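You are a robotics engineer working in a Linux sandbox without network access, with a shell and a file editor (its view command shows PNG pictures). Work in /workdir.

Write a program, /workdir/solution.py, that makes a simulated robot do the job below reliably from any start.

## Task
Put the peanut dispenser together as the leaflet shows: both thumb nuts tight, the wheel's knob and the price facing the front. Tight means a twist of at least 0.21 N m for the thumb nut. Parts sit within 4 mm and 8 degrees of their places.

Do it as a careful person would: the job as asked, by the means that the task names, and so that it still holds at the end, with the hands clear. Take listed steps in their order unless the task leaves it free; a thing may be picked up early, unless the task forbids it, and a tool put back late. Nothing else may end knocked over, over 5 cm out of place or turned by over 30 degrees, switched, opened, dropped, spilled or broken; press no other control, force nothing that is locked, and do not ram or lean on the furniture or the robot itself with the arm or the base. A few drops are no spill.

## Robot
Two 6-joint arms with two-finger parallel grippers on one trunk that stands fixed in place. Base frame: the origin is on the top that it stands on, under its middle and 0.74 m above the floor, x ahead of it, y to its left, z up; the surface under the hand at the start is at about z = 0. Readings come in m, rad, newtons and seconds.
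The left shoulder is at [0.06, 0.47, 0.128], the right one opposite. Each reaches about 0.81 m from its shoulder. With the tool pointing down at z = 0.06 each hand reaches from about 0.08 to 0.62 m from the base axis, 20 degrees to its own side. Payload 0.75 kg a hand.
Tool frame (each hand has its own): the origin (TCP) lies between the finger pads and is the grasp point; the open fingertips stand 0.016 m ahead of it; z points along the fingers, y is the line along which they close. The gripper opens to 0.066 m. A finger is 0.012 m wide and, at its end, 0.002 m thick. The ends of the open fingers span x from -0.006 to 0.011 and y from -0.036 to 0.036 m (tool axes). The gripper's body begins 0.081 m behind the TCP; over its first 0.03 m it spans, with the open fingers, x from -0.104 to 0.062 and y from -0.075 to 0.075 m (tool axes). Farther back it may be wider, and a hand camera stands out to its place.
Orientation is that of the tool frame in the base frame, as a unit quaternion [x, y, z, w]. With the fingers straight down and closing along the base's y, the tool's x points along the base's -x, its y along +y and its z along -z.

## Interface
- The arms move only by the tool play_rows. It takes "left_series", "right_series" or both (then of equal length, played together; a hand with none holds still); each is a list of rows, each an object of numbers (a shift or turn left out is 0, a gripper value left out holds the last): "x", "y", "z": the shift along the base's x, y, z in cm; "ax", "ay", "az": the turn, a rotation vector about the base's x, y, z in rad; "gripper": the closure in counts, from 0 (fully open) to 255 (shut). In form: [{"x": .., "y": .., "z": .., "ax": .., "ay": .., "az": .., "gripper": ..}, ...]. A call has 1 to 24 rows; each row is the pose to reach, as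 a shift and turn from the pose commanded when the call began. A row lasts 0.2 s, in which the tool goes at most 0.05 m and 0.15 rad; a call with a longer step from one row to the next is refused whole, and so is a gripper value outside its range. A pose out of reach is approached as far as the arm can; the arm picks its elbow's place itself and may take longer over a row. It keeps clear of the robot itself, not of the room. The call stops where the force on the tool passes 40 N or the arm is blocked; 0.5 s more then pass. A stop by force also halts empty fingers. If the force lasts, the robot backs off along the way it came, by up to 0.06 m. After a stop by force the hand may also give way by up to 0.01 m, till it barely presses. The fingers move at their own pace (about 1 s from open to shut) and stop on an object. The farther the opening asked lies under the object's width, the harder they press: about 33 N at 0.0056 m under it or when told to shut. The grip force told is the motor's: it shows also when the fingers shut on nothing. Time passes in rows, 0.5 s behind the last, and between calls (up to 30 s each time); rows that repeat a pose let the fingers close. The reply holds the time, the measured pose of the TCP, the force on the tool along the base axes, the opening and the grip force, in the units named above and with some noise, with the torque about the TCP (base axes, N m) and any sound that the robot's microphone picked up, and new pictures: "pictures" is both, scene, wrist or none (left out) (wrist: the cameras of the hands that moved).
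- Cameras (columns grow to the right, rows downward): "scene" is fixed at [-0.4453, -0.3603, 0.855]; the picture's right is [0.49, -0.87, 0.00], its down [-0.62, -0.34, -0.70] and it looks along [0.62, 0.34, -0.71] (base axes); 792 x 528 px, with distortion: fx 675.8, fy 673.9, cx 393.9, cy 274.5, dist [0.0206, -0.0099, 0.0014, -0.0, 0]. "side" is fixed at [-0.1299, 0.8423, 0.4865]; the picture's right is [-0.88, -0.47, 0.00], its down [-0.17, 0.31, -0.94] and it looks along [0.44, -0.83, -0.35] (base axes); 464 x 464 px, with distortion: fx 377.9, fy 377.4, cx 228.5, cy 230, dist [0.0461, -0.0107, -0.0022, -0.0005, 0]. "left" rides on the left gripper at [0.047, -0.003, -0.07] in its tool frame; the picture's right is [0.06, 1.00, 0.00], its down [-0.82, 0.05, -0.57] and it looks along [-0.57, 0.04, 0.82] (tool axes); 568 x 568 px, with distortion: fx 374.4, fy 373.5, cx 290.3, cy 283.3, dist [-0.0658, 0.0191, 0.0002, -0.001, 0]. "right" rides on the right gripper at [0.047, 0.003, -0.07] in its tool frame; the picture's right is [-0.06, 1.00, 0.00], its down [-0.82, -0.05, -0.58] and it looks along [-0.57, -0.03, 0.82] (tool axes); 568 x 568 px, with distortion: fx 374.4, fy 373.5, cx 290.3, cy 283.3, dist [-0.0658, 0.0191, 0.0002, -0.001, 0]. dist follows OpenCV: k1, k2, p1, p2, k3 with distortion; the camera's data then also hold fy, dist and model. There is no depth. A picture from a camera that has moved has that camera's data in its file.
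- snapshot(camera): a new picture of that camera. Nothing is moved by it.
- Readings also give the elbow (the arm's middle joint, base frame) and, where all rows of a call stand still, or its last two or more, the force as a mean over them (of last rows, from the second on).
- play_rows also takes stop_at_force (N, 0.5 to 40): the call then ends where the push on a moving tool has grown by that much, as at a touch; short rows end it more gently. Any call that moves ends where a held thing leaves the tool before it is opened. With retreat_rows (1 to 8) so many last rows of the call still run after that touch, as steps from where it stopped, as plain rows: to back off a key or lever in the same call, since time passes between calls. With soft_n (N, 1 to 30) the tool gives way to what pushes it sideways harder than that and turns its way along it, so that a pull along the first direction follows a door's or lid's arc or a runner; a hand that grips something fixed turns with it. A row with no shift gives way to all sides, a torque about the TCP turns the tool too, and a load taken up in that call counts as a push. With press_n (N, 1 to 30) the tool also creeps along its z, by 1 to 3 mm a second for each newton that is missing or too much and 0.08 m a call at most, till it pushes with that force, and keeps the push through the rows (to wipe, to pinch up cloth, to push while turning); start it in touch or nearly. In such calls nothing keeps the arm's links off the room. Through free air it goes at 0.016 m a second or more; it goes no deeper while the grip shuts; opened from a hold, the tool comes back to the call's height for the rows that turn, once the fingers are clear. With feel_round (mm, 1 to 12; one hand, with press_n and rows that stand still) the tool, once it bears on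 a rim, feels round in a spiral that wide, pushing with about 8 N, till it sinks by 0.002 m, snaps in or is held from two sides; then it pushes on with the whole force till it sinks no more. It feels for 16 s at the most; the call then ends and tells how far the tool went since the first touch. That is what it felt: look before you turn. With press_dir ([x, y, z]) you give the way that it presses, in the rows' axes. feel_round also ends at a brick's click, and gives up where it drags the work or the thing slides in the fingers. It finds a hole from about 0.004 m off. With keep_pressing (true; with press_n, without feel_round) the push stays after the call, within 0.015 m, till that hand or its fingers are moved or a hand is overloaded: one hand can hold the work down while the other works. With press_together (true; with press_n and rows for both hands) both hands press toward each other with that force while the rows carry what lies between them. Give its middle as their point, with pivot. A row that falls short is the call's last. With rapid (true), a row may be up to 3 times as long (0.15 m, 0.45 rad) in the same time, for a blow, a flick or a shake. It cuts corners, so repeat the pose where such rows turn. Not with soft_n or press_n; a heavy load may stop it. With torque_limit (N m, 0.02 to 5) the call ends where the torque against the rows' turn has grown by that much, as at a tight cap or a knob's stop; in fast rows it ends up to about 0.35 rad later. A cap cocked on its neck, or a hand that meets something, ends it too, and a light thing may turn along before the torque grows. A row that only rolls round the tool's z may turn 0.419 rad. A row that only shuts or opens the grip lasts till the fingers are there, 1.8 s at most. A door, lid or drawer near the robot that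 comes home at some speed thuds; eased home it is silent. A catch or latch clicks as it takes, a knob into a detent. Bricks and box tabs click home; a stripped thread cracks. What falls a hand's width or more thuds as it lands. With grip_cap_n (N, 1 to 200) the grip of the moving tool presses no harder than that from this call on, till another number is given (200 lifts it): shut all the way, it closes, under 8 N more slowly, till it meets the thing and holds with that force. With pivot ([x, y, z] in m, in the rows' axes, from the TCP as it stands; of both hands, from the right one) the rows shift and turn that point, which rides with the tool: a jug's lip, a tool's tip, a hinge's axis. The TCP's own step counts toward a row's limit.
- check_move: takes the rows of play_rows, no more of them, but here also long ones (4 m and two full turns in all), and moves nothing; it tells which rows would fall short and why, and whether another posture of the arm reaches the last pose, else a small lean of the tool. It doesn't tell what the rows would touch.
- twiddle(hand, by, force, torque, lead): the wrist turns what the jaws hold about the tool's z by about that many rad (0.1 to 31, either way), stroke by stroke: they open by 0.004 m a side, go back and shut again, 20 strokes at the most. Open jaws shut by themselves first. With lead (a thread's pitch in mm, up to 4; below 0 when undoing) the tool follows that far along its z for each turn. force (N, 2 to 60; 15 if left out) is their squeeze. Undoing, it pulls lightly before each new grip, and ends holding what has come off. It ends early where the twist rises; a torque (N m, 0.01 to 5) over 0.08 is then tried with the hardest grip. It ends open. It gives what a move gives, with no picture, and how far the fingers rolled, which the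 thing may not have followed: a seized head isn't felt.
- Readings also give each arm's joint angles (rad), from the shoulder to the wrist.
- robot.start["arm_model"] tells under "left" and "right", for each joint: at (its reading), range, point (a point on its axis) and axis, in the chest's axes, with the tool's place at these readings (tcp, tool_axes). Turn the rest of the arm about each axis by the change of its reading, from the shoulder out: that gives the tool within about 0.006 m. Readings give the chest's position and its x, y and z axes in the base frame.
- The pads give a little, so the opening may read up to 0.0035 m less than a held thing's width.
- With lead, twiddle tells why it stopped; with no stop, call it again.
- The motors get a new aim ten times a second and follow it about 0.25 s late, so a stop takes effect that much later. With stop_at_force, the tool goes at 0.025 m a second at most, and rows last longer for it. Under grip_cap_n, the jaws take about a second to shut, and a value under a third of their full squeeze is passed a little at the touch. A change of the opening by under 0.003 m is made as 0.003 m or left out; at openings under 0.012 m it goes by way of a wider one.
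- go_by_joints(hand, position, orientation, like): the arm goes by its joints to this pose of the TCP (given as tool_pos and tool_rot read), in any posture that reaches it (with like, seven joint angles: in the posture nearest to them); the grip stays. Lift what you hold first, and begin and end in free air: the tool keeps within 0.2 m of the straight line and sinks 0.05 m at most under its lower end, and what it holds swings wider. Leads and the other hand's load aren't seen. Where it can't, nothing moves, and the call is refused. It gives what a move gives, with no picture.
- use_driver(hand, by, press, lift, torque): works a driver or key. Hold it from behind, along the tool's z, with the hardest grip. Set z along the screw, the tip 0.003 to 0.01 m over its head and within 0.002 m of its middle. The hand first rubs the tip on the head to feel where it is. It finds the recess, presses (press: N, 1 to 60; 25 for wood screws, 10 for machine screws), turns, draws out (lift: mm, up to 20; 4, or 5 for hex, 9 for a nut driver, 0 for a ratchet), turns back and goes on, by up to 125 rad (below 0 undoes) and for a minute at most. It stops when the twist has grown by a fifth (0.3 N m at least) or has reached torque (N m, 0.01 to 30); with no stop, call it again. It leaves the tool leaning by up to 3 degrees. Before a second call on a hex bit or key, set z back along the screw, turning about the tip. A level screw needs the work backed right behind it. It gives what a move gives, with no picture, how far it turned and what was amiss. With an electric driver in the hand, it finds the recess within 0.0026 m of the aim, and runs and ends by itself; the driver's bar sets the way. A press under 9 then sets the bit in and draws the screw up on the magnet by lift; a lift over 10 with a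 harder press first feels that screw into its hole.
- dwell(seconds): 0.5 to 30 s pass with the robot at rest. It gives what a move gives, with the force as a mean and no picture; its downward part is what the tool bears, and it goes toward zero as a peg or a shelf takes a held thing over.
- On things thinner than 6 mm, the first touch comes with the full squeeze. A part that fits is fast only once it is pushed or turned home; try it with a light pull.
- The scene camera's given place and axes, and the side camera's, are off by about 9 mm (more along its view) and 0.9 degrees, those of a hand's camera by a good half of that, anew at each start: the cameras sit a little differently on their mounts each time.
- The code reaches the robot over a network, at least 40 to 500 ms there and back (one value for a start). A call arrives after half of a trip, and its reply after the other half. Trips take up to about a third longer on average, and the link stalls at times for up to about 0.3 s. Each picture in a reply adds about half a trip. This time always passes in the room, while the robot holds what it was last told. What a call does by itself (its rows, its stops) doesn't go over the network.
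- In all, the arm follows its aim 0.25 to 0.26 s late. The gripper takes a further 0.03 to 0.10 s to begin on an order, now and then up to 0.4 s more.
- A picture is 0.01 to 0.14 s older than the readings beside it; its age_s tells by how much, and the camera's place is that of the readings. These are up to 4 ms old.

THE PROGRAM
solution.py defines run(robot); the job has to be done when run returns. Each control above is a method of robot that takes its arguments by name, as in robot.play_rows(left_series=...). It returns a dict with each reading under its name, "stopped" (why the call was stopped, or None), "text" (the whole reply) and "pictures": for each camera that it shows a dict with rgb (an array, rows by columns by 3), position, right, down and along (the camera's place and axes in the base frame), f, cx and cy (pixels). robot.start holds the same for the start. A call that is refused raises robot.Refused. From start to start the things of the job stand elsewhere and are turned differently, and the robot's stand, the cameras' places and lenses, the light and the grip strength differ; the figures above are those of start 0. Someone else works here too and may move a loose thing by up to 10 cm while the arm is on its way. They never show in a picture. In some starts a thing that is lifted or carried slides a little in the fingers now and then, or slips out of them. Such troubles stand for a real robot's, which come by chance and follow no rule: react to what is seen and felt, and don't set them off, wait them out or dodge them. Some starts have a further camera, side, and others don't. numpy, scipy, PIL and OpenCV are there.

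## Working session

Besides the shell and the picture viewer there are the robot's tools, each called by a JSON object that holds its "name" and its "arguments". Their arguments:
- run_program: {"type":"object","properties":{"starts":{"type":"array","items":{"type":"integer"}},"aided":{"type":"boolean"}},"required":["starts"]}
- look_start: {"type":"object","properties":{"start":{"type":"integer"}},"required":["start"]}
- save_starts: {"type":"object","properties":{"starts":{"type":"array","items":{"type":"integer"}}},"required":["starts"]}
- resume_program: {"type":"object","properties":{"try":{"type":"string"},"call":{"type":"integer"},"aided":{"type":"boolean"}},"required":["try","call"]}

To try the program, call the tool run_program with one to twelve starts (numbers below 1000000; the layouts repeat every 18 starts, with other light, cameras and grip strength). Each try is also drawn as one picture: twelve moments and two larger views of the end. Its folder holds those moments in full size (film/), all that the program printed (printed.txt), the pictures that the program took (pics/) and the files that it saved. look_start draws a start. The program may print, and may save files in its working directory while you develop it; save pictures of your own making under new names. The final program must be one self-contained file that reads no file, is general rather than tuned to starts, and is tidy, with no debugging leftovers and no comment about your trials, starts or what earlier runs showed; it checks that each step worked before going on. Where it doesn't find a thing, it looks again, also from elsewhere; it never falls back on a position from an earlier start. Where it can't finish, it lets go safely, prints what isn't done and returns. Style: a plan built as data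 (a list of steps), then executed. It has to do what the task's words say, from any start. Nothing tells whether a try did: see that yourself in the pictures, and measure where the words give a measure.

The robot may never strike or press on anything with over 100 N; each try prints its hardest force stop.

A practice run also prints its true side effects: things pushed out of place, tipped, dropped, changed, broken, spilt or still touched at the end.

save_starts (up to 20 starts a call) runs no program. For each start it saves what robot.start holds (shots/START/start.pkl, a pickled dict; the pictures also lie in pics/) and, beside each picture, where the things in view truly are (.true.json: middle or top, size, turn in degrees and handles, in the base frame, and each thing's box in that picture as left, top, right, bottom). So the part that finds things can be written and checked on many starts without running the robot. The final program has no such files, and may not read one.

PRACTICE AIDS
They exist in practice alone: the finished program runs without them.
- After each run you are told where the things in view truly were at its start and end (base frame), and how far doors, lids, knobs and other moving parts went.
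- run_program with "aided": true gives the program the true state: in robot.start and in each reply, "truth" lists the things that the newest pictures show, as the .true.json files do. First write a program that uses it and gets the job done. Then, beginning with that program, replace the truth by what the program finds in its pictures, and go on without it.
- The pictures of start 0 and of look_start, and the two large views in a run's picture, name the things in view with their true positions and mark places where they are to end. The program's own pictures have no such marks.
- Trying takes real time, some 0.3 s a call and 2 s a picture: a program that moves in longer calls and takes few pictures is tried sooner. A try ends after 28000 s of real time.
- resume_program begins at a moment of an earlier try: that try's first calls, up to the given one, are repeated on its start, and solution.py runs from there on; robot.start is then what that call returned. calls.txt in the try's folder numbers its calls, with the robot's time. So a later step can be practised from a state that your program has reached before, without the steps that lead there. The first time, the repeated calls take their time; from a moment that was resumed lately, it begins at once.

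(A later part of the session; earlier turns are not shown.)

```bash
cd /workdir && cat src/60_world* src/80_job*
```

```text
# ---------------------------------------------------------------- the bench and the ways across it

PINCH = np.array([2.5, 0, 10])


@dataclass(eq=False)
class Thing:
    kind: str
    frame: np.ndarray

    @property
    def shape(self):
        return SHAPES[self.kind]

    @property
    def top(self):
        return apply(self.frame, self.shape.cloud)[:, 2].max()


@dataclass
class Grasp:
    """How an arm takes a part to a goal. `grip` is the tool's pose in the part's frame."""
    arm: Arm
    hold: Hold
    grip: np.ndarray
    goal: np.ndarray
    cost: float

    @property
    def opening(self):
        return min(OPEN, self.hold.width + 26)

    @property
    def parting(self):
        return min(OPEN, self.hold.width + 12)


class Bench:
    """Where the things are, and which poses and ways keep clear of them."""

    def __init__(self, arms):
        self.arms = arms
        self.things = [Thing("mast", pose())] + [Thing("arm base", flat(*arm.shoulder[:2])) for arm in arms]

    def gap(self, spheres, ignore=()):
        """The least distance, up to 40, between the spheres and the table or a thing on it."""
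        least = min(40, (spheres[:, 2] - spheres[:, 3]).min())
        for thing in self.things:
            if thing not in ignore:
                local = apply(inv(thing.frame), spheres[:, :3])
                near = norm(local - local.clip(thing.shape.low, thing.shape.high), axis=1) - spheres[:, 3] < least
                if near.any():
                    least = min(least, (thing.shape.distance(local[near]) - spheres[near, 3]).min())
        return least

    def room(self, arm, frames, opening, load=None, ignore=()):
        """The least gap that the arm and its load leave at these tool poses."""
        spheres = [arm.spheres(frame, opening) for frame in frames]
        if load is not None:
            spheres += [np.pad(apply(frame, load), ((0, 0), (0, 1))) for frame in frames]
        return self.gap(np.concatenate(spheres), ignore)

    def route(self, arm, goal):
        """Joint angles that lead the arm to the joint angles `goal`, with as little detour as is safe."""
        load = arm.load and apply(arm.load.frame, arm.load.shape.cloud)

        def room(joints):
            return self.room(arm, [arm.tool(q) for q in joints], arm.opening, load)

        def detours(q):
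            frame = arm.tool(q)
            inward = np.r_[(arm.shoulder - frame[:3, 3])[:2], 0]
            shifts = [inward / norm(inward) * back + (0, 0, up) for back in (0, 70, 180) for up in (0, 40, 90, 160, 260)]
            shifted = [arm.joints_for(pose(s) @ frame) for s in shifts if arm.ease(pose(s) @ frame) > 0]
            return [q] + shifted + [q - (0, lift, 0, 0, 0, 0) for lift in (0.12, 0.3, 0.55) if q[1] - lift > LOWEST[1]]

        def length(way):
            return norm(np.diff(way, axis=0) * (450, 450, 350, 60, 100, 30), axis=1).sum()

        def clear(a, b, margin):
            return room(np.linspace(a, b, 2 + int(length([a, b]) / 20))) > margin

        start = arm.joints
        for wanted in (22, 8):
            margin = min(wanted, room([start]) - 2, room([goal]) - 2)
            firsts = [q for q in detours(start) if clear(start, q, margin)]
            lasts = [q for q in detours(goal) if clear(q, goal, margin)]
            for way in sorted(([start, a, b, goal] for a in firsts for b in lasts), key=length):
                if clear(way[1], way[2], margin):
                    return way[1:]
        raise Trouble(f"the {arm.side} arm has no clear way")

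    def travel(self, arm, goal):
        """Takes the arm to the joint angles, after the other one has got out of the way."""
        for other in self.arms:
            if other is not arm and abs(other.aim - PARKED).max() > 0.05:
                self.go(other, PARKED)
        self.go(arm, goal)

    def go(self, arm, goal):
        before = arm.joints
        for aim in self.route(arm, goal):
            if norm(aim - before) > 1e-3:
                arm.play([aim], 0.5 if arm.load else 0.8, rest=3 if np.array_equal(aim, goal) else 0)
                arm.learn_friction(np.sign(aim - before) * (abs(aim - before) > 5 * SLACK))
                before = aim

    def viewpoints(self, arm, spot, distance, slant=0, side=0):
        """Joint angles at which the camera sees the spot past the fingers, best first.

        The line of sight should lean by `slant` degrees, and run `side` degrees off the arm's own way.
        """
        outward = np.arctan2(*(spot - arm.shoulder)[1::-1])
        sight = arm.stated_mount[:3, 3] + distance * np.array([-np.sin(22 * DEG), 0, np.cos(22 * DEG)])
        choices = sorted(product(range(-165, 166, 15), range(-20, 61, 5)),
                         key=lambda c: abs(c[0] - side) + 3 * abs(c[1] - slant))
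        for bearing, leaning in choices:
            frame = flat(*spot, outward + bearing * DEG) @ DOWN @ turn(y=(22 - leaning) * DEG) @ pose(-sight)
            if arm.ease(frame) > 0.03 and self.room(arm, [frame], OPEN) > 25:
                yield arm.joints_for(frame)

    def grasps(self, thing, goal, depth, holds, symmetry):
        """The grasps that take the thing from where it lies to the goal, best first."""
        found = []
        for arm, hold in product(self.arms, holds):
            for heading_, tilt in product(hold.headings, hold.tilts):
                grip = flat(*hold.point, heading_ * DEG) @ DOWN @ turn(y=tilt * DEG) @ pose(-PINCH)
                ease = min(arm.ease(raised(thing.frame @ grip, z)) for z in (0, 65))
                for k in range(symmetry if ease > 0 else 0):
                    seat = goal @ flat(yaw=2 * np.pi * k / symmetry)
                    least = min(ease, *(arm.ease(raised(seat @ grip, z)) for z in (0, depth + 25)))
                    if least > 0:
                        stretch = max(0, 1.15 - arm.joints_for(raised(seat @ grip, depth))[2])
                        cost = hold.cost + abs(tilt) / 30 + 5 * max(0, 0.15 - least) + 3 * stretch
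                        found.append(Grasp(arm, hold, grip, seat, cost))
        fitting = []
        for grasp in sorted(found, key=lambda g: g.cost):
            if len(fitting) >= 4 and grasp.cost > min(g.cost for g in fitting):
                break
            seated = Thing(thing.kind, grasp.goal)
            taking = [raised(thing.frame @ grasp.grip, z) for z in (0, 20, 40, 65)]
            placing = [raised(grasp.goal @ grasp.grip, z) for z in (0, 20, 40, 65)]
            body = [grasp.arm.spheres(frame, grasp.opening)[24:] for frame in taking[:1] + placing[:1]]
            least = min(self.room(grasp.arm, taking, grasp.opening, ignore=[thing]),
                        self.room(grasp.arm, placing, grasp.parting, ignore=[thing]),
                        self.gap(body[0]) - 4, self.gap(body[1], [thing]) - 4)
            if least > 0.5:
                grasp.cost += max(0, 8 - least) / 6
                fitting.append(grasp)
        return sorted(fitting, key=lambda g: g.cost)


# ---------------------------------------------------------------- the job

OVERVIEWS = {"left": [(110, 210), (290, 210), (460, 210), (290, 0)],
             "right": [(110, 0), (290, 0), (460, -20), (440, -220), (110, -210), (320, -420)]}
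FURTHER_OVERVIEWS = {"left": [(250, 400), (460, 0), (110, 0)], "right": [(290, -210), (110, -420), (480, -440)]}
FOOT_VIEWS = [(25, -75), (45, 0), (25, 75), (0, 165), (5, 0)]
INVENTORY = ["board", "bridge", "plate", "case", "leaflet", "lid", "housing", "dish", "spout", "hopper", "wheel",
             "cup", "nut", "nut"]
ON_THE_TABLE = spread((3, 3, 1.5), (0.5, 0.5, 3))
IN_THE_FINGERS = spread((1.5, 0.4, 1.5), (0.6, 3, 0.6), pose(PINCH))


class Job:
    def __init__(self, robot):
        self.robot = robot
        self.arms = [Arm(robot, side) for side in ("left", "right")]
        self.bench = Bench(self.arms)
        self.foot = None
        self.loose = []
        self.built = {}

    def others(self, *things):
        return [thing for thing in self.bench.things if thing not in things and thing.kind != "unseen"]

    # Getting to know the bench

    def view(self, arm, spot, distance, slant=0, side=0):
        """A list with a picture of the spot, or an empty one if the arm cannot get a view of it."""
        for joints in self.bench.viewpoints(arm, np.array(spot, float), distance, slant, side):
            self.bench.travel(arm, joints)
            return [picture for picture in [arm.look()] if picture]
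        return []

    def overviews(self, spots):
        return [picture for arm in self.arms for x, y in spots[arm.side] for picture in self.view(arm, (x, y, 0), 440)]

    def find_foot(self, pictures):
        """Starts the calibration from the overviews, in which each arm is still some degrees off."""
        calibration = None
        for arm in self.arms:
            own = [picture for picture in pictures if picture.arm is arm]
            for picture in sorted(own, key=lambda p: -(colours(p)["green"] & (p.blocked == 0)).sum()):
                score, frame = search("foot", [picture], [], None, (8, 8, 15), (3, 3, 4))
                if score > 0.5:
                    calibration = calibration or Calibration(self.arms, Thing("foot", frame))
                    seen = sight(picture, SHAPES["foot"], frame, spread((8, 8, 15), (3, 3, 4)))
                    if calibration.add(picture, inv(picture.frame) @ seen.frame):
                        break
            else:
                return None
            for other in best_views(own, SHAPES["foot"], calibration.foot.frame):
                if other is not picture:
                    calibration.add(other)
        return calibration

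    def locate(self, kind, pictures):
        """Adds a thing of this kind to the bench if the pictures show one."""
        known = [thing for thing in self.others() if thing.kind != "board" or kind not in RESTING_HEIGHT]
        score, frame = search(kind, pictures, known)
        dbg("found", kind, score, None if frame is None else np.r_[frame[:2, 3], heading(frame) / DEG])  #dev
        if score < 0.45:
            return None
        self.bench.things.append(Thing(kind, frame))
        return self.bench.things[-1]

    def survey(self):
        """Calibrates the arms on the foot and finds everything on the table."""
        unseen = Thing("unseen", pose())
        self.bench.things.append(unseen)
        for arm in self.arms:
            arm.play([np.r_[arm.joints[0], PARKED[1:]], PARKED], 0.8, closure=0)
            arm.anchor(PARKED)
        pictures = self.overviews(OVERVIEWS)
        calibration = self.find_foot(pictures)
        if calibration is None:
            pictures += self.overviews(FURTHER_OVERVIEWS)
            calibration = self.find_foot(pictures)
        if calibration is None:
            raise Trouble("the dispenser's foot is not to be seen")
        self.foot = self.built["foot"] = calibration.foot
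        self.bench.things.append(self.foot)
        leaflet = self.locate("leaflet", pictures)
        if leaflet:
            unseen.frame = flat(z=-150)
        for arm in self.arms[::-1]:
            for slant, side in FOOT_VIEWS:
                for picture in self.view(arm, self.foot.frame[:3, 3] + (0, 0, 20), 250, slant, side):
                    calibration.add(picture)
        dbg("foot", self.foot.frame[:2, 3], heading(self.foot.frame) / DEG, "errors", calibration.state)  #dev
        if leaflet:
            self.bench.things.remove(leaflet)
        missing = [kind for kind in INVENTORY if not self.locate(kind, pictures)]
        if missing:
            pictures += self.overviews(FURTHER_OVERVIEWS)
            missing = [kind for kind in missing if not self.locate(kind, pictures)]
        self.bench.things.remove(unseen)
        self.loose = [thing for thing in self.bench.things if thing.kind in HOLDS]
        for plate in (thing for thing in self.loose if thing.kind == "plate"):
            self.face_price_forward(plate, pictures)

    @staticmethod
    def face_price_forward(plate, pictures):
        """Turns the plate's model so that its -y face is the printed one."""
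        contrast = {-1: [], 1: []}
        for picture, side in product(pictures, BOTH):
            to_camera = inv(picture.frame) @ plate.frame
            eye = inv(to_camera)[:3, 3]
            pixels = picture.project(apply(to_camera, box(np.arange(-22, 23), [3 * side], np.arange(14, 36))))
            if side * eye[1] > 0.3 * norm(eye) and picture.shows(pixels).all():
                greens = picture.rgb[(*pixels.round().astype(int).T[::-1], 1)]
                contrast[side].append(np.percentile(greens, 8) / np.percentile(greens, 80))
        dbg("plate", contrast)  #dev
        front, back = (np.median(contrast[side] or 0.75) for side in BOTH)
        if back < front:
            plate.frame = plate.frame @ flat(yaw=np.pi)

    # Taking a part

    def seat(self, step):
        """Where the step's part belongs, given where its host stands."""
        host_seat = next((flat(*other.seat) for other in PLAN if other.name == step.host), pose())
        return self.built[step.host].frame @ inv(host_seat) @ flat(*step.seat)

    def choose(self, step):
        options = [(grasp, thing) for thing in self.loose if thing.kind == step.kind
                   for grasp in self.bench.grasps(thing, self.seat(step), step.depth, HOLDS[step.kind],
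                                                  SYMMETRY.get(step.kind, 1))[:1]]
        if not options:
            raise Trouble(f"no arm can take the {step.kind} to its place")
        return min(options, key=lambda option: option[0].cost)

    def take(self, thing, grasp):
        arm = grasp.arm
        self.bench.travel(arm, arm.joints_for(raised(thing.frame @ grasp.grip, 65)))
        picture = arm.look()
        seen = sight(picture, thing.shape, thing.frame, ON_THE_TABLE, self.others(thing))
        note("take", picture, [(thing.kind, seen.frame)], seen.score, mmdeg(inv(thing.frame) @ seen.frame))  #dev
        if seen.score < 0.5:
            raise Trouble(f"the {thing.kind} is not where it was")
        thing.frame = seen.frame
        goal = thing.frame @ grasp.grip
        above = thing.top - apply(goal, PINCH)[2] + 9
        if grasp.opening < OPEN:
            arm.grip(grasp.opening)
        arm.poise(raised(goal, above), PINCH, 0.8, 3, tries=8)
        arm.lower(raised(goal, 4), PINCH, stride=8)
        arm.poise(goal, PINCH, 0.5, 3, tries=8)
        arm.lower(goal, PINCH, swing=10)
        held = inv(arm.tool()) @ thing.frame
        arm.grip(0)
        dbg("gripped", arm.opening, arm.reply[arm.side + "_grip_force"], mmdeg(held @ grasp.grip))  #dev
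        if abs(arm.opening + 1.5 - grasp.hold.width) > 4:
            raise Trouble(f"the fingers missed the {thing.kind}")
        level = inv(grasp.grip)
        arm.load = Thing(thing.kind, pose((held[:3, 3] - level[:3, 3]) * (1, 0, 1)) @ level)
        self.bench.things.remove(thing)
        self.loose.remove(thing)
        for height in (12, 45):
            arm.glide(raised(goal, height), PINCH)

    # Putting it in

    def aim(self, arm, step, grasp):
        """Looks at the held part and its host. Gives the tool pose that would seat the part."""
        picture, load = arm.look(), arm.load
        to_tool = inv(arm.tool())
        doubt = spread((1.5, 0.4, 1.5), (0.6, 3, 0.6), inv(load.frame) @ pose(PINCH))
        held = sight(picture, load.shape, arm.tool() @ load.frame, doubt)
        if held.score > 0.5:
            change = mmdeg(pose(-PINCH) @ to_tool @ held.frame @ inv(load.frame) @ pose(PINCH))  #dev
            dbg("in hand", change, np.sqrt(np.diag(held.doubt)) / [1, 1, 1, DEG, DEG, DEG])  #dev
            load.frame = to_tool @ held.frame
        carried = Thing(load.kind, arm.tool() @ load.frame)
        host = self.built[step.host]
        group = Group([(thing.shape, inv(host.frame) @ thing.frame) for thing in self.built.values()])
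        seen = sight(picture, group, host.frame, spread(1.2, 0.3), [carried])
        dbg("group", seen.score, seen.count, mmdeg(inv(host.frame) @ seen.frame), np.sqrt(np.diag(seen.doubt))[:3])  #dev
        frame = seen.frame if seen.score > 0.4 else host.frame
        note("aim", picture, [(load.kind, held.frame)] + [(t.kind, frame @ inv(host.frame) @ t.frame) for t in self.built.values()], held.score, held.count, seen.score)  #dev
        goal = frame @ inv(host.frame) @ grasp.goal
        return goal @ inv(load.frame)

    def insert(self, step, grasp):
        arm = grasp.arm
        self.bench.travel(arm, arm.joints_for(raised(grasp.goal @ inv(arm.load.frame), step.depth + 25)))
        goal = self.aim(arm, step, grasp)
        span = max(20, arm.load.shape.high[0])
        for attempt in range(6):
            point = arm.load.frame[:3, 3]
            arm.poise(raised(goal, step.depth + 2), point, 0.8, 4, span, tries=8)
            goal = self.aim(arm, step, grasp)
            point = arm.load.frame[:3, 3]
            if step.snug < step.depth - 2:
                arm.poise(raised(goal, step.depth), point, 0.8, 4, span, tries=8)
                arm.lower(raised(goal, step.snug + 4), point)
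            arm.poise(raised(goal, step.snug - 0.5), point, step.play / 3.5, 4, span)
            swing = arm.height(point) - apply(goal, point)[2] - step.snug + 2.5
            left = arm.lower(raised(goal, 6 if step.torque else -0.3), point, swing) + (6 if step.torque else -0.3)
            dbg("ATTEMPT", step.name, attempt, left)  #dev
            if left < step.snug - 2.5:
                break
        else:
            raise Trouble(f"the {step.kind} does not go in")
        self.aim(arm, step, grasp)
        arm.grip(grasp.parting)
        thing, arm.load = Thing(step.kind, self.seat(step)), None
        if step.torque:
            self.tighten(arm, step, goal @ pose(point), left)
        self.bench.things.append(thing)
        self.built[step.name] = thing
        here = arm.tool()
        for height in (10, 25, 65):
            arm.glide(raised(here, height), PINCH)
        if not arm.anchored:
            arm.anchor(arm.joints)
        arm.grip(OPEN)
        picture = arm.look()
        seen = sight(picture, thing.shape, thing.frame, spread(2, 2), self.others(thing))
        note("placed", picture, [(thing.kind, seen.frame)], seen.score, mmdeg(inv(thing.frame) @ seen.frame))  #dev
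        if seen.score > 0.5:
            thing.frame = thing.frame @ flat(*(inv(thing.frame) @ seen.frame)[:2, 3], 0, heading(inv(thing.frame) @ seen.frame))

    def tighten(self, arm, step, seat, gap):
        """Screws down the nut that sits `gap` over its seat, with the open fingers round it."""
        roll, point, side = np.eye(6)[5], np.array([0, 0, 10.0]), arm.side
        for stroke in range(12):
            arm.play([arm.aim + roll * (LOWEST[5] + 0.05 - arm.aim[5])])
            goal = flat(*seat[:2, 3], seat[2, 3] + max(0, gap) + 9, heading(arm.tool() @ DOWN)) @ DOWN @ pose(-point)
            arm.poise(goal, point, 0.6, 0, 5, tries=8)
            picture = arm.look()  #dev
            seen = sight(picture, SHAPES["nut"], flat(*seat[:2, 3], seat[2, 3] + max(0, gap)), spread((0.7, 0.7, 2), 1), self.others())  #dev
            note("stroke", picture, [("nut", seen.frame)], seen.score, seen.frame[:3, 3] - seat[:3, 3], gap)  #dev
            arm.grip(0)
            start = arm.joints[5]
            try:
                for end in (0, HIGHEST[5] - 0.05):
                    arm.play([arm.aim + roll * (end - arm.aim[5]) + np.eye(6)[1] * 0.6 / arm.radius(point)], torque_limit=0.15)
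                    dbg("      roll", arm.joints[5], arm.opening, apply(arm.tool(), point) - apply(goal, point), arm.reply[side + "_ft_torque"], arm.reply[side + "_contact_force"])  #dev
            except Stop as stop:
                dbg("   ", stop, stroke, arm.joints[5] - start, arm.reply[side + "_ft_torque"], arm.reply["text"].splitlines()[-3:])  #dev
                for _ in range(14):
                    arm.play([arm.aim + roll * 0.03], rest=2)
                    dbg("      more", arm.aim[5], arm.joints[5], apply(arm.tool(), point) - apply(goal, point), arm.opening, arm.reply[side + "_ft_torque"], [l for l in arm.reply["text"].splitlines() if "sound" in l])  #dev
                    if abs(arm.reply[side + "_ft_torque"][2]) > 0.5:
                        break
                arm.grip(42)
                return
            gap -= (arm.joints[5] - start) / (2 * np.pi) * 1.25
            arm.grip(42)

    def do(self, step):
        grasp, thing = self.choose(step)
        dbg("STEP", step.name, grasp.arm.side, "tilt", float(np.arcsin(grasp.grip[2, 0]) / DEG), grasp.cost)  #dev
        self.take(thing, grasp)
        self.insert(step, grasp)


def run(robot):
    job = Job(robot)
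    job.survey()
    for step in PLAN:
        job.do(step)
```

```bash
cd /workdir && cat src/30_vision* src/65_finder* src/70_calib*
```

```text
# ---------------------------------------------------------------- pictures and edge fitting

class Picture:
    """A picture of a hand camera, with its lens and the joint angles that it was taken at."""

    def __init__(self, data, arm):
        self.rgb, self.arm, self.joints = data["rgb"], arm, arm.joints
        self.call = data.get("call")  #dev
        self.focal, self.centre = np.array([data["f"], data["fy"]]), np.array([data["cx"], data["cy"]])
        self.dist = np.array(data["dist"], float)
        axes = Rotation.from_matrix(np.c_[data["right"], data["down"], data["along"]]).as_matrix()
        self.stated = pose(np.array(data["position"]) * 1000, axes)
        self.tone = np.sqrt(self.rgb.astype(np.float32) + 10) * 16
        self.size = np.array(self.rgb.shape[1::-1])
        self.blocked = np.zeros(self.rgb.shape[:2], np.uint8)
        self.masks = None

    @property
    def frame(self):
        """The camera's pose in the base frame, by the arm's present calibration."""
        return self.arm.tool(self.joints) @ self.arm.mount

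    def project(self, points):
        """Pixels of points that are given in the camera's frame."""
        xy = points[..., :2] / np.maximum(points[..., 2:], 1)
        r2, k = np.minimum((xy * xy).sum(-1, keepdims=True), 2.0), self.dist
        bent = xy * (1 + k[0] * r2 + k[1] * r2 * r2) + 2 * k[[2, 3]] * xy[..., :1] * xy[..., 1:]
        return (bent + k[[3, 2]] * (r2 + 2 * xy * xy)) * self.focal + self.centre

    def rays(self, pixels):
        """Directions in the camera's frame in which the pixels look."""
        lens = np.array([[self.focal[0], 0, self.centre[0]], [0, self.focal[1], self.centre[1]], [0, 0, 1]])
        xy = cv2.undistortPoints(np.array(pixels, float).reshape(-1, 1, 2), lens, self.dist).reshape(-1, 2)
        return np.c_[xy, np.ones(len(xy))]

    def cover(self, mask, corners, margin=4):
        """Marks in the mask what a convex body, given in the camera's frame, covers."""
        def in_view(points):
            return norm(points[:, :2], axis=1) < 1.4 * points[:, 2]

        if not in_view(corners).all():
            a, b = np.triu_indices(len(corners), 1)
            corners = np.concatenate([corners[a] + (corners[b] - corners[a]) * s for s in np.linspace(0, 1, 25)])
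            corners = corners[in_view(corners)]
        if len(corners):
            hull = cv2.convexHull(self.project(corners).round().astype(np.int32))
            cv2.fillConvexPoly(mask, hull, 1)
            cv2.polylines(mask, [hull], True, 1, 2 * margin + 1)

    def shows(self, pixels):
        index = np.clip(pixels, 0, self.size - 1).astype(int)
        within = ((pixels > 3) & (pixels < self.size - 4)).all(-1)
        return within & (self.blocked[index[..., 1], index[..., 0]] == 0)

    def steps(self, pixels, normals, reach, count):
        """Along each normal, the offsets and the strengths of the strongest steps in colour."""
        offsets = np.arange(-reach - 1.5, reach + 1.6, 0.5)
        spots = pixels[:, None] + offsets[:, None] * normals[:, None]
        sideways = normals[:, None, ::-1] * (1, -1)
        colours = sum(cv2.remap(self.tone, (spots + k * sideways).astype(np.float32), None, cv2.INTER_LINEAR,
                                borderMode=cv2.BORDER_REPLICATE) for k in range(-2, 3)) / 5
        slope = norm(colours[:, 4:] - colours[:, :-4] + colours[:, 3:-1] - colours[:, 1:-3], axis=2) / 3
        before, here, after = slope[:, :-2], slope[:, 1:-1], slope[:, 2:]
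        strength = ((here >= before) & (here > after) & self.shows(spots[:, 3:-3])) * here ** 2 / (here ** 2 + 25)
        exact = offsets[3:-3] + 0.25 * (before - after) / np.minimum(before - 2 * here + after, -1e-6)
        best = np.argsort(-strength, axis=1)[:, :count]
        return np.take_along_axis(exact, best, 1), np.take_along_axis(strength, best, 1)


class Group:
    """Shapes at fixed poses to each other, fitted as one."""

    def __init__(self, members):
        self.members = members

    def edges(self, eye):
        found = []
        for shape, frame in self.members:
            points, tangents = shape.edges(apply(inv(frame), eye))
            points, tangents = apply(frame, points), tangents @ frame[:3, :3].T
            others = [member for member in self.members if member[1] is not frame]
            seen = ~hidden(points, eye, others, -0.8)
            found.append(np.c_[points, tangents][seen])
        found = np.concatenate(found)
        return found[:, :3], found[:, 3:]


def hidden(points, eye, screens, margin):
    result = np.zeros(len(points), bool)
    for shape, frame in screens:
        result |= shape.hides(apply(inv(frame), points), apply(inv(frame), eye), margin)
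    return result


def outline(picture, shape, frame, screens=(), most=900):
    """A shape's visible edge points with their pixels and normals; poses are in the camera's frame."""
    points, tangents = shape.edges(inv(frame)[:3, 3])
    placed = apply(frame, points)
    pixels = picture.project(placed)
    ways = picture.project(placed + tangents @ frame[:3, :3].T) - pixels
    lengths = norm(ways, axis=1)
    index = np.flatnonzero(picture.shows(pixels) & (placed[:, 2] > 15) & (lengths * placed[:, 2] > 0.3 * picture.focal[0]))
    index = index[~hidden(placed[index], np.zeros(3), screens, 0.8)]
    index = index[::1 + len(index) // most]
    return points[index], pixels[index], ways[index, ::-1] * (-1, 1) / lengths[index, None]


@dataclass
class Fit:
    frame: np.ndarray
    doubt: np.ndarray
    score: float = 0.0
    count: int = 0


def fit(picture, shape, guess, doubt, screens=()):
    """Moves a shape from a guessed pose in the camera's frame till its edges lie on the picture's.

    Many starts are drawn from the guess's covariance `doubt`, and the best one is polished. The
    score is the share of the visible edge points that meet a clear step in colour.
    """
    frame, prior = guess, np.linalg.inv(doubt)
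    for width, starts, most in ((1.0, 64, 260), (0.1, 32, 320), (0.0, 1, 900)):
        points, pixels, normals = outline(picture, shape, frame, screens, most)
        if len(points) < 12:
            return Fit(guess, doubt)
        placed = apply(frame, points)
        pull = np.c_[normals, -(normals * placed[:, :2]).sum(1) / placed[:, 2]] * picture.focal[0] / placed[:, 2:]
        pull = pull @ frame[:3, :3]
        slopes = np.c_[pull, np.cross(points, pull)]
        squares = (slopes[:, :, None] * slopes[:, None]).reshape(-1, 36)
        scatter = np.sqrt(((slopes @ doubt) * slopes).sum(1).mean() * width)
        offsets, strengths = picture.steps(pixels, normals, int(np.clip(2.5 * scatter, 4, 50)), 6 if width else 3)
        moves = RANDOM.multivariate_normal(np.zeros(6), doubt * width, starts, check_valid="ignore")
        moves[0] = 0
        moved = untwist(inv(guess) @ frame)
        for blur in np.geomspace(max(1.2, 0.4 * scatter), 0.8, 10):
            misses = offsets - (moves @ slopes.T)[..., None]
            votes = strengths * np.exp(-0.5 * (misses / blur) ** 2)
            total = votes.sum(2)
            weights = total / (total + 0.15) * min(1, 150 / len(points)) / blur ** 2
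            certainty = (weights @ squares).reshape(-1, 6, 6) + prior
            drive = (weights * (votes * misses).sum(2) / (total + 1e-9)) @ slopes - (moves + moved) @ prior
            moves = moves + np.linalg.solve(certainty, drive[..., None])[..., 0]
        scores = votes.max(2).mean(1)
        best = np.argmax(scores - 0.004 * (((moves + moved) @ prior) * (moves + moved)).sum(1))
        frame = frame @ twist(moves[best])
    return Fit(frame, np.linalg.inv(certainty[best]), float(scores[best]), len(points))


def fit_fingers(picture, guess, opening):
    """Finds the tool frame in a hand camera's frame from the dark outline of the open fingers."""
    fingers = Fingers(opening)
    points, pixels, normals = outline(picture, fingers, guess)
    cores = picture.project(apply(guess, np.sign(points[:, 1:2]) * (0, opening / 2 + 8, 0) + (5, 0, -10)))
    inward = normals * np.sign(((cores - pixels) * normals).sum(1))[:, None]
    dark = (cv2.GaussianBlur(picture.rgb.max(2), (0, 0), 1) < 75).astype(np.float32)
    shifts = box(np.arange(-18, 18.1, 1.5), np.arange(-18, 18.1, 1.5), np.arange(-18, 18.1, 2))
    spots = picture.project(apply(guess, points[::2]) + shifts[:, None])
    contrast = sum(np.sign(k) * cv2.remap(dark, (spots + k * inward[::2]).astype(np.float32), None, cv2.INTER_LINEAR)
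                   for k in (-9, -4, 4, 9))
    guess = pose(shifts[contrast.mean(1).argmax()]) @ guess
    return fit(picture, fingers, guess, spread(2, 0.5))


# ---------------------------------------------------------------- finding things

# How each kind shows from above: as patches of colour, each a box in the thing's own frame.
PATCHES = {
    "foot": [("green", box((-100, 100), (-70, 70), (0, 14)))],
    "board": [("brown", box((-100, 100), (-62, 62), (0, 6)))],
    "bridge": [("black", box((-85, 85), (-17, 17), (0, 8)))],
    "plate": [("yellow", box((-30, 30), (-4, 4), (0, 36)))],
    "case": [("brown", box((-100, 100), (-24, 24), (0, 131)))],
    "leaflet": [("not wood", box((-210, 210), (-92, 92), (0, 10))), ("dark", box((75, 175), (-85, -57), (0, 45)))],
    "lid": [("red or dark", box((-61, 61), (-29, 29), (7, 11)))],
    "housing": [("red or dark", box((-28, 28), (-28, 28), (0, 48)))],
    "dish": [("pale", box((-50, 50), (-29, 29), (0, 18)))],
    "spout": [("pale", box((-28, 28), (-28, 28), (10, 42)))],
    "hopper": [("not wood", box((-60, 60), (-28, 28), (40, 90)))],
    "wheel": [("not wood", box((-17, 17), (-48, 24), (10, 24))), ("black", box((-13, 13), (-50, -37), (10, 24)))],
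    "cup": [("not wood", box((-20, 20), (-20, 20), (0, 40)))],
    "nut": [("yellow", box((-13, 13), (-13, 13), (0, 15)))],
}
LOOKALIKE_TURN = {"foot": 180, "board": 180, "housing": 90}
RESTING_HEIGHT = {"bridge": 18, "plate": 9}
CELL = 4
GRID = np.stack(np.meshgrid(np.arange(-100, 800, CELL), np.arange(-700, 700, CELL), [0.0]), -1)[:, :, 0]


def colours(picture):
    """Masks of the colours that things have, judged against the wood of the table."""
    red, light, blue = np.log(cv2.GaussianBlur(picture.rgb, (0, 0), 1) + np.float32(4)).transpose(2, 0, 1)
    red, blue = red - light, blue - light
    wood = (abs(red - blue - 0.5) < 0.27) & (light > 4.5) & (picture.blocked == 0)
    red, blue, light = (value - np.median(value[wood]) if wood.any() else value for value in (red, blue, light))
    yellow = blue + 0.9 * red < -0.22
    wood = (blue - red < 0.12) & (light > -0.6) & ~yellow
    return {"wood": wood, "not wood": ~wood, "yellow": yellow, "dark": light < -0.7,
            "green": (red < -0.27) & (light < -0.3),
            "brown": (light < -0.5) & (red > -0.2) | (red - blue > 0.3),
            "black": (light < -0.7) & (abs(red + 0.1) < 0.17),
            "red or dark": (red > 0.55) | (light < -0.8) & (red > -0.2),
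            "pale": (blue - red > 0.12) & (red > -0.27) & (light > -1)}


def chart(colour, height, pictures, known):
    """A map from above of where the pictures show the colour at this height: 1 if all do, 0 if none does."""
    hits, seen = 0.027, 0.05
    for picture in pictures:
        to_camera, covered = inv(picture.frame), picture.blocked.copy()
        for thing in known:
            for solid in thing.shape.solids:
                picture.cover(covered, apply(to_camera @ thing.frame, solid))
        local = apply(to_camera, GRID + (0, 0, height))
        pixels = picture.project(local).astype(np.float32)
        weight = cv2.remap(1 - covered, pixels, None, cv2.INTER_NEAREST) * (400 / norm(local, axis=2)) ** 2
        picture.masks = picture.masks or colours(picture)
        hits = hits + weight * cv2.remap(picture.masks[colour].view(np.uint8), pixels, None, cv2.INTER_NEAREST)
        seen = seen + weight
    return ((hits / seen) ** 2).astype(np.float32)


def pattern(corners):
    """A filter that answers to a patch with these corners and a clear rim round it."""
    half = int(abs(corners[:, :2]).max() / CELL) + 5
    patch = np.zeros((2 * half + 1, 2 * half + 1), np.uint8)
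    cv2.fillConvexPoly(patch, cv2.convexHull(((corners[:, :2] / CELL + half) * 16).astype(np.int32)), 1, shift=4)
    rim = cv2.dilate(patch, np.ones((7, 7), np.uint8)) - patch
    return (patch / patch.sum() - rim / rim.sum()).astype(np.float32)


def candidates(kind, rest, pictures, known, count=4):
    """Places on the table where the kind's patches match best, when it lies in the pose `rest`."""
    period = 2 * np.pi / SYMMETRY.get(kind, 1) if lean(rest) < 0.1 else 2 * np.pi
    angles = np.arange(0, period, min(0.2, 18 / norm(SHAPES[kind].high - SHAPES[kind].low)))
    scores = 0
    for colour, corners in PATCHES[kind]:
        seen = chart(colour, apply(rest, corners)[:, 2].max() - 1, pictures, known)
        scores += np.array([cv2.filter2D(seen, -1, pattern(apply(flat(yaw=angle) @ rest, corners)))
                            for angle in angles]) / len(PATCHES[kind])
    wood = cv2.erode((chart("wood", 0, pictures, []) > 0.6).view(np.uint8), np.ones((5, 5), np.uint8))
    table = cv2.fillConvexPoly(np.zeros_like(wood), cv2.convexHull(cv2.findNonZero(wood)), 1) if wood.any() else 0
    best = scores.max(0) * np.where(table, 1, 0.7)
    for _ in range(count):
        row, column = np.unravel_index(best.argmax(), best.shape)
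        yield float(best[row, column]), flat(*GRID[row, column], angles[scores[:, row, column].argmax()])
        best[norm(GRID - GRID[row, column], axis=2) < 35] = -1


def sight(picture, shape, frame, doubt, known=()):
    """Fits a shape near a pose in the base frame; the result is in the base frame too."""
    camera = picture.frame
    screens = [(thing.shape, inv(camera) @ thing.frame) for thing in known if norm((thing.frame - frame)[:2, 3]) < 350]
    found = fit(picture, shape, inv(camera) @ frame, doubt, screens)
    found.frame = camera @ found.frame
    return found


def best_views(pictures, shape, frame):
    """The pictures that show most of the shape at this pose, best first."""
    def worth(picture):
        local = apply(inv(picture.frame) @ frame, shape.cloud)
        return picture.shows(picture.project(local)).mean() ** 2 * 400 / norm(local.mean(0))
    return sorted((picture for picture in pictures if worth(picture) > 0.15), key=worth, reverse=True)


def search(kind, pictures, known, rest=None, shift=(4, 4, 1.5), degrees=(0.5, 0.5, 5)):
    """The best place for a thing of this kind, with how well its colour and its edges speak for it."""
    rest = flat(z=RESTING_HEIGHT.get(kind, 0)) if rest is None else rest
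    shape, doubt, top, place = SHAPES[kind], spread(shift, degrees, inv(rest)), 0, None
    for match, guess in candidates(kind, rest, pictures, known):
        views = best_views(pictures, shape, guess @ rest)[:3]
        for angle in {0, LOOKALIKE_TURN.get(kind, 0)} if views and match > max(0.15, top - 0.35) else ():
            fits = [sight(view, shape, guess @ flat(yaw=angle * DEG) @ rest, doubt, known) for view in views]
            score = (match + 2 * np.mean([f.score for f in fits])) / 3
            dbg("   candidate", kind, match, guess[:2, 3], [round(f.score, 2) for f in fits])  #dev
            if score > top:
                middle = min(fits, key=lambda f: sum(norm((f.frame - g.frame)[:3, 3]) for g in fits) - f.score)
                level = middle.frame @ inv(rest)
                top, place = score, flat(*level[:2, 3], 0, heading(level)) @ rest
    return top, place


# ---------------------------------------------------------------- calibration

class Calibration:
    """Learns the errors of both arms, and the place of the foot, from all the looks at the foot."""

    def __init__(self, arms, foot):
        self.arms, self.foot, self.views = arms, foot, []
        self.sigma = np.r_[CALIBRATION_SIGMA, CALIBRATION_SIGMA, 60, 60, 0.3]
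        self.first = np.r_[arms[0].errors, arms[1].errors, foot.frame[:2, 3], heading(foot.frame)]
        self.state = np.zeros(len(self.sigma))
        self.doubt = np.eye(len(self.sigma))

    def unpack(self, state):
        values = self.first + state * self.sigma
        return dict(zip(self.arms, values[:-3].reshape(2, -1))), flat(values[-3], values[-2], 0, values[-1])

    def expect(self, picture, state):
        """The foot's pose in the picture's camera frame."""
        errors, foot = self.unpack(state)
        return inv(picture.arm.tool(picture.joints, errors[picture.arm]) @ picture.arm.mount) @ foot

    def slopes(self, picture):
        back = inv(self.expect(picture, self.state))
        units = np.eye(len(self.state)) * 0.01
        return np.array([untwist(back @ self.expect(picture, self.state + unit)) for unit in units]).T / 0.01

    def add(self, picture, guess=None):
        """Fits the foot in the picture and learns from it. Tells whether it was seen well."""
        slopes = self.slopes(picture)
        if guess is None:
            guess, doubt = self.expect(picture, self.state), slopes @ self.doubt @ slopes.T * 2 + spread(1, 0.3)
        else:
            doubt = spread(4, 1.5)
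        found = fit(picture, self.foot.shape, guess, doubt)
        dbg("foot view", picture.arm.side, found.score, found.count, mmdeg(inv(guess) @ found.frame))  #dev
        if found.score < 0.5 or found.count < 300:
            return False
        self.views.append((picture, found.frame, np.linalg.inv(found.doubt + spread(0.3, 0.12)), slopes))
        for _ in range(4):
            certainty, drive = np.eye(len(self.state)), -self.state
            for view, seen, weight, slopes in self.views:
                miss = untwist(inv(self.expect(view, self.state)) @ seen)
                weight = weight / np.sqrt(1 + miss @ weight @ miss / 20)
                certainty, drive = certainty + slopes.T @ weight @ slopes, drive + slopes.T @ weight @ miss
            self.doubt = np.linalg.inv(certainty)
            self.state = self.state + self.doubt @ drive
        errors, self.foot.frame = self.unpack(self.state)
        for arm in self.arms:
            arm.errors = errors[arm]
        return True
```

```bash
cd /workdir && cat dev/wrap.py dev/w_main.py dev/show.py dev/common.py dev/build.py dev/lib.py
```

```text
import pickle,time
np.set_printoptions(precision=2,suppress=True,linewidth=170)
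class Proxy:
    """logs every call"""
    def __init__(s,r): s.r=r; s.start=r.start; s.n=0; s.log=[(0,'start',{},s.strip(r.start))]; s.notes=[]; s.moves=[]; s.t0=time.time(); s.t=0; s.truth=r.start.get('truth')
    def strip(s,rep):
        rep=dict(rep); rep['pictures']={k:{a:b for a,b in v.items() if a!='rgb'} for k,v in (rep.get('pictures') or {}).items()}; return rep
    def __getattr__(s,name):
        f=getattr(s.r,name)
        if not callable(f): return f
        def g(**kw):
            rep=f(**kw); s.n+=1; s.log.append((s.n,name,kw,s.strip(rep))); s.t=rep.get('time_s',s.t)
            for v in (rep.get('pictures') or {}).values(): v['call']=s.n
            if rep.get('truth'): s.truth=rep['truth']
            return rep
        return g
    def save(s): pickle.dump((s.log,s.notes),open('log.pkl','wb')); pickle.dump(s.moves,open('moves.pkl','wb'))
PROXY=None
def dbg(*a):
    line='[%d %.0fs] '%(PROXY.n,PROXY.t)+' '.join(('%.2f'%x if isinstance(x,float) else str(x)) for x in a)
    open('dbg.txt','a').write(line+'\n')
def mmdeg(T): return untwist(T)/[1,1,1,DEG,DEG,DEG]
def note(tag,picture,items,*info):
    dbg(tag,*[i[0] for i in items[:1]],*info)
    PROXY.notes.append((tag,picture.call,picture.arm.side,picture.blocked.astype(bool).copy() if False else None,[(k,inv(picture.frame)@f) for k,f in items],[round(x,2) for x in info if isinstance(x,float)]))
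def checkpoint(job,k):
    r=job.robot; job.robot=None
    for a in job.arms: a.robot=None
    reps=[a.reply for a in job.arms]
    for a in job.arms: a.reply=None
    st=dict(arms=[{kk:v for kk,v in a.__dict__.items()} for a in job.arms],things=[(t.kind,t.frame) for t in job.bench.things],loose=[job.bench.things.index(t) for t in job.loose],built={n:job.bench.things.index(t) for n,t in job.built.items()},step=k)
    pickle.dump(st,open('ck%d.pkl'%k,'wb')); job.robot=r
    for a,p in zip(job.arms,reps): a.robot=r; a.reply=p
    dbg('CHECKPOINT',k,'call',r.n,'real %.0fs'%(time.time()-r.t0),'cpu %.0fs'%time.process_time()); r.save()
def restore(job,path):
    st=pickle.load(open(path,'rb'))
    for a,d in zip(job.arms,st['arms']): a.__dict__.update(d); a.robot=job.robot; a.read(job.robot.start) if 'left_width' in job.robot.start else None
    job.bench.things=[Thing(*t) for t in st['things']]; job.loose=[job.bench.things[i] for i in st['loose']]; job.built={n:job.bench.things[i] for n,i in st['built'].items()}; job.foot=job.built['foot']
    return st['step']
def record(arm,before,batch): PROXY.moves.append((PROXY.n,arm.side,before,arm.aim.copy(),np.array(batch),arm.joints,arm.load.kind if arm.load else None,arm.reply[arm.side+'_contact_force']))
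RESUME=None; LAST=11
def run(robot):
    global PROXY
    robot=PROXY=Proxy(robot)
    try:
        job=Job(robot)
        if RESUME: first=restore(job,RESUME)
        else: job.survey(); first=0
        for k in range(first,LAST):
            checkpoint(job,k); job.do(PLAN[k])
        checkpoint(job,LAST)
        for a in job.arms: job.bench.go(a,PARKED)
    except Exception as e:
        import traceback; dbg(traceback.format_exc()); print('FAILED',repr(e))
    finally: robot.save()
exec(open('/workdir/dev/lib.py').read())
# show.py run  [tags] [kinds] [cols] [scale]
log,notes=load_run(sys.argv[1]); byc={n:rep for n,_,_,rep in log}
tags=sys.argv[2].split(',') if len(sys.argv)>2 and sys.argv[2]!='-' else None
kinds=sys.argv[3].split(',') if len(sys.argv)>3 and sys.argv[3]!='-' else None
class A: joints=None
ims=[]
for tag,call,side,_,items,info in notes:
    if (tags and tag not in tags) or (kinds and items[0][0] not in kinds): continue
    p=Picture(byc[call]['pictures'][side],A); its=[(SHAPES[k],f) for k,f in items]
    ims.append(draw(p,[(s,f,[o for o in its if o[1] is not f]) for s,f in its],1.5,True,'%d %s %s %s'%(call,tag,items[0][0],info)))
print(len(ims))
lim=os.environ.get('SL')
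if lim: ims=eval('ims[%s]'%lim)
mont(ims,int(sys.argv[4]) if len(sys.argv)>4 else 3,'v/a.jpg',float(sys.argv[5]) if len(sys.argv)>5 else 0.75)
KIND={'catch dish':'dish','measuring cup':'cup','dispenser bridge':'bridge','price plate':'plate','dispenser spout':'spout','wheel housing':'housing','paddle wheel':'wheel','clear hopper':'hopper','hopper lid':'lid','thumb nut':'nut','peanut case':'case','drying board':'board','dispenser leaflet':'leaflet','dispenser foot':'foot'}
def truth_frames(truth):
    out={}
    for t in truth:
        k=KIND.get(t['name'])
        if k is None: continue
        c=np.array(t['centre'])*1000; f=flat(c[0],c[1],t['foot_top_z'][0]*1000,t['yaw']*DEG)
        if k=='wheel': f=f@flat(0,8.5,0)
        if k=='nut': k='nut 2' if 'nut 1' in out else 'nut 1'
        out[k]=f
    return out
def draw(picture,items,scale=2,rotate=True,text=None):
    im=cv2.resize(np.ascontiguousarray(picture.rgb[...,::-1]),None,fx=scale,fy=scale,interpolation=cv2.INTER_CUBIC)
    cols=[(0,255,0),(255,0,255),(255,255,0),(0,128,255)]
    for i,it in enumerate(items):
        p,px,n=outline(picture,it[0],it[1],it[2] if len(it)>2 else (),500)
        for u in px: cv2.circle(im,tuple((((u+.5)*scale-.5)*8).round().astype(int).tolist()),5,cols[i%4],-1,cv2.LINE_AA,3)
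    if rotate: im=cv2.rotate(im,cv2.ROTATE_180)
    if text: cv2.putText(im,text,(5,22),0,.7,(0,255,255),2)
    return im
def layout(n):
    import json,glob
    th={}
    for f in sorted(glob.glob(f'/workdir/shots/{n%18}/pics/*.true.json')):
        for t in json.load(open(f))['things']: th[(t['name'],tuple(t['centre']))]=t
    return truth_frames(list(th.values()))
def load_run(d):
    """-> log with rgb restored, notes"""
    import glob,os
    log,notes=pickle.load(open(d+'/log.pkl','rb'))
    files={c:sorted(glob.glob(d+'/pics/*_%s.png'%c),key=lambda f:int(os.path.basename(f).split('_')[0])) for c in('left','right','scene','side')}
    for n,name,kw,rep in log[::-1]:
        for cam,v in rep['pictures'].items():
            if files[cam]: v['rgb']=np.ascontiguousarray(cv2.imread(files[cam].pop())[...,::-1]); v['call']=n
    return log,notes
def replay(d):
    """-> arms, pictures (uncalibrated), truth frames"""
    log,notes=load_run(d)
    class R: pass
    robot=R(); robot.start=log[0][3]; arms=[Arm(robot,s) for s in('left','right')]; pics=[]
    for n,name,kw,rep in log[1:]:
        if name=='snapshot':
            robot.snapshot=lambda camera:rep; a=arms[kw['camera']=='right']; p=a.look()
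            if p: pics.append(p)
        elif 'left_width' in rep:
            for a in arms:
                if a.side+'_series' in kw or kw.get('hand')==a.side: a.read(rep)
    n=int(d.rstrip('/').split('start')[-1]); TR=layout(n); TR.setdefault('foot',flat(280,-80,0,-np.pi/2))
    return arms,pics,TR
"""dev: python dev/build.py [wrapper.py]   (no wrapper: the final build, #dev lines dropped)"""
import glob,sys
src=''.join(open(f).read() for f in sorted(glob.glob('/workdir/src/*.py')))
if len(sys.argv)>1:
    src+='\n'+open('/workdir/dev/common.py').read()+'\n'+open('/workdir/dev/wrap.py').read()+'\n'+open(sys.argv[1]).read()
else:
    src=''.join(l for l in src.splitlines(True) if not l.rstrip().endswith('#dev')).rstrip()+'\n'
compile(src,'solution.py','exec')
open('/workdir/solution.py','w').write(src); print(len(src.splitlines()),'lines')
"""dev: load src/*.py as one module namespace"""
import glob,os,sys,pickle,time
os.environ['OMP_NUM_THREADS']='1'; os.environ['OPENBLAS_NUM_THREADS']='1'
for f in sorted(glob.glob('/workdir/src/*.py')):
    exec(compile(open(f).read(),f,'exec'))
np.set_printoptions(precision=2,suppress=True,linewidth=170)
exec(open('/workdir/dev/common.py').read())
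sys.path.insert(0,'/workdir/dev')
from mont import mont
def dbg(*a): print(*[('%.2f'%x if isinstance(x,float) else x) for x in a])
def mmdeg(T): return untwist(T)/[1,1,1,DEG,DEG,DEG]
```

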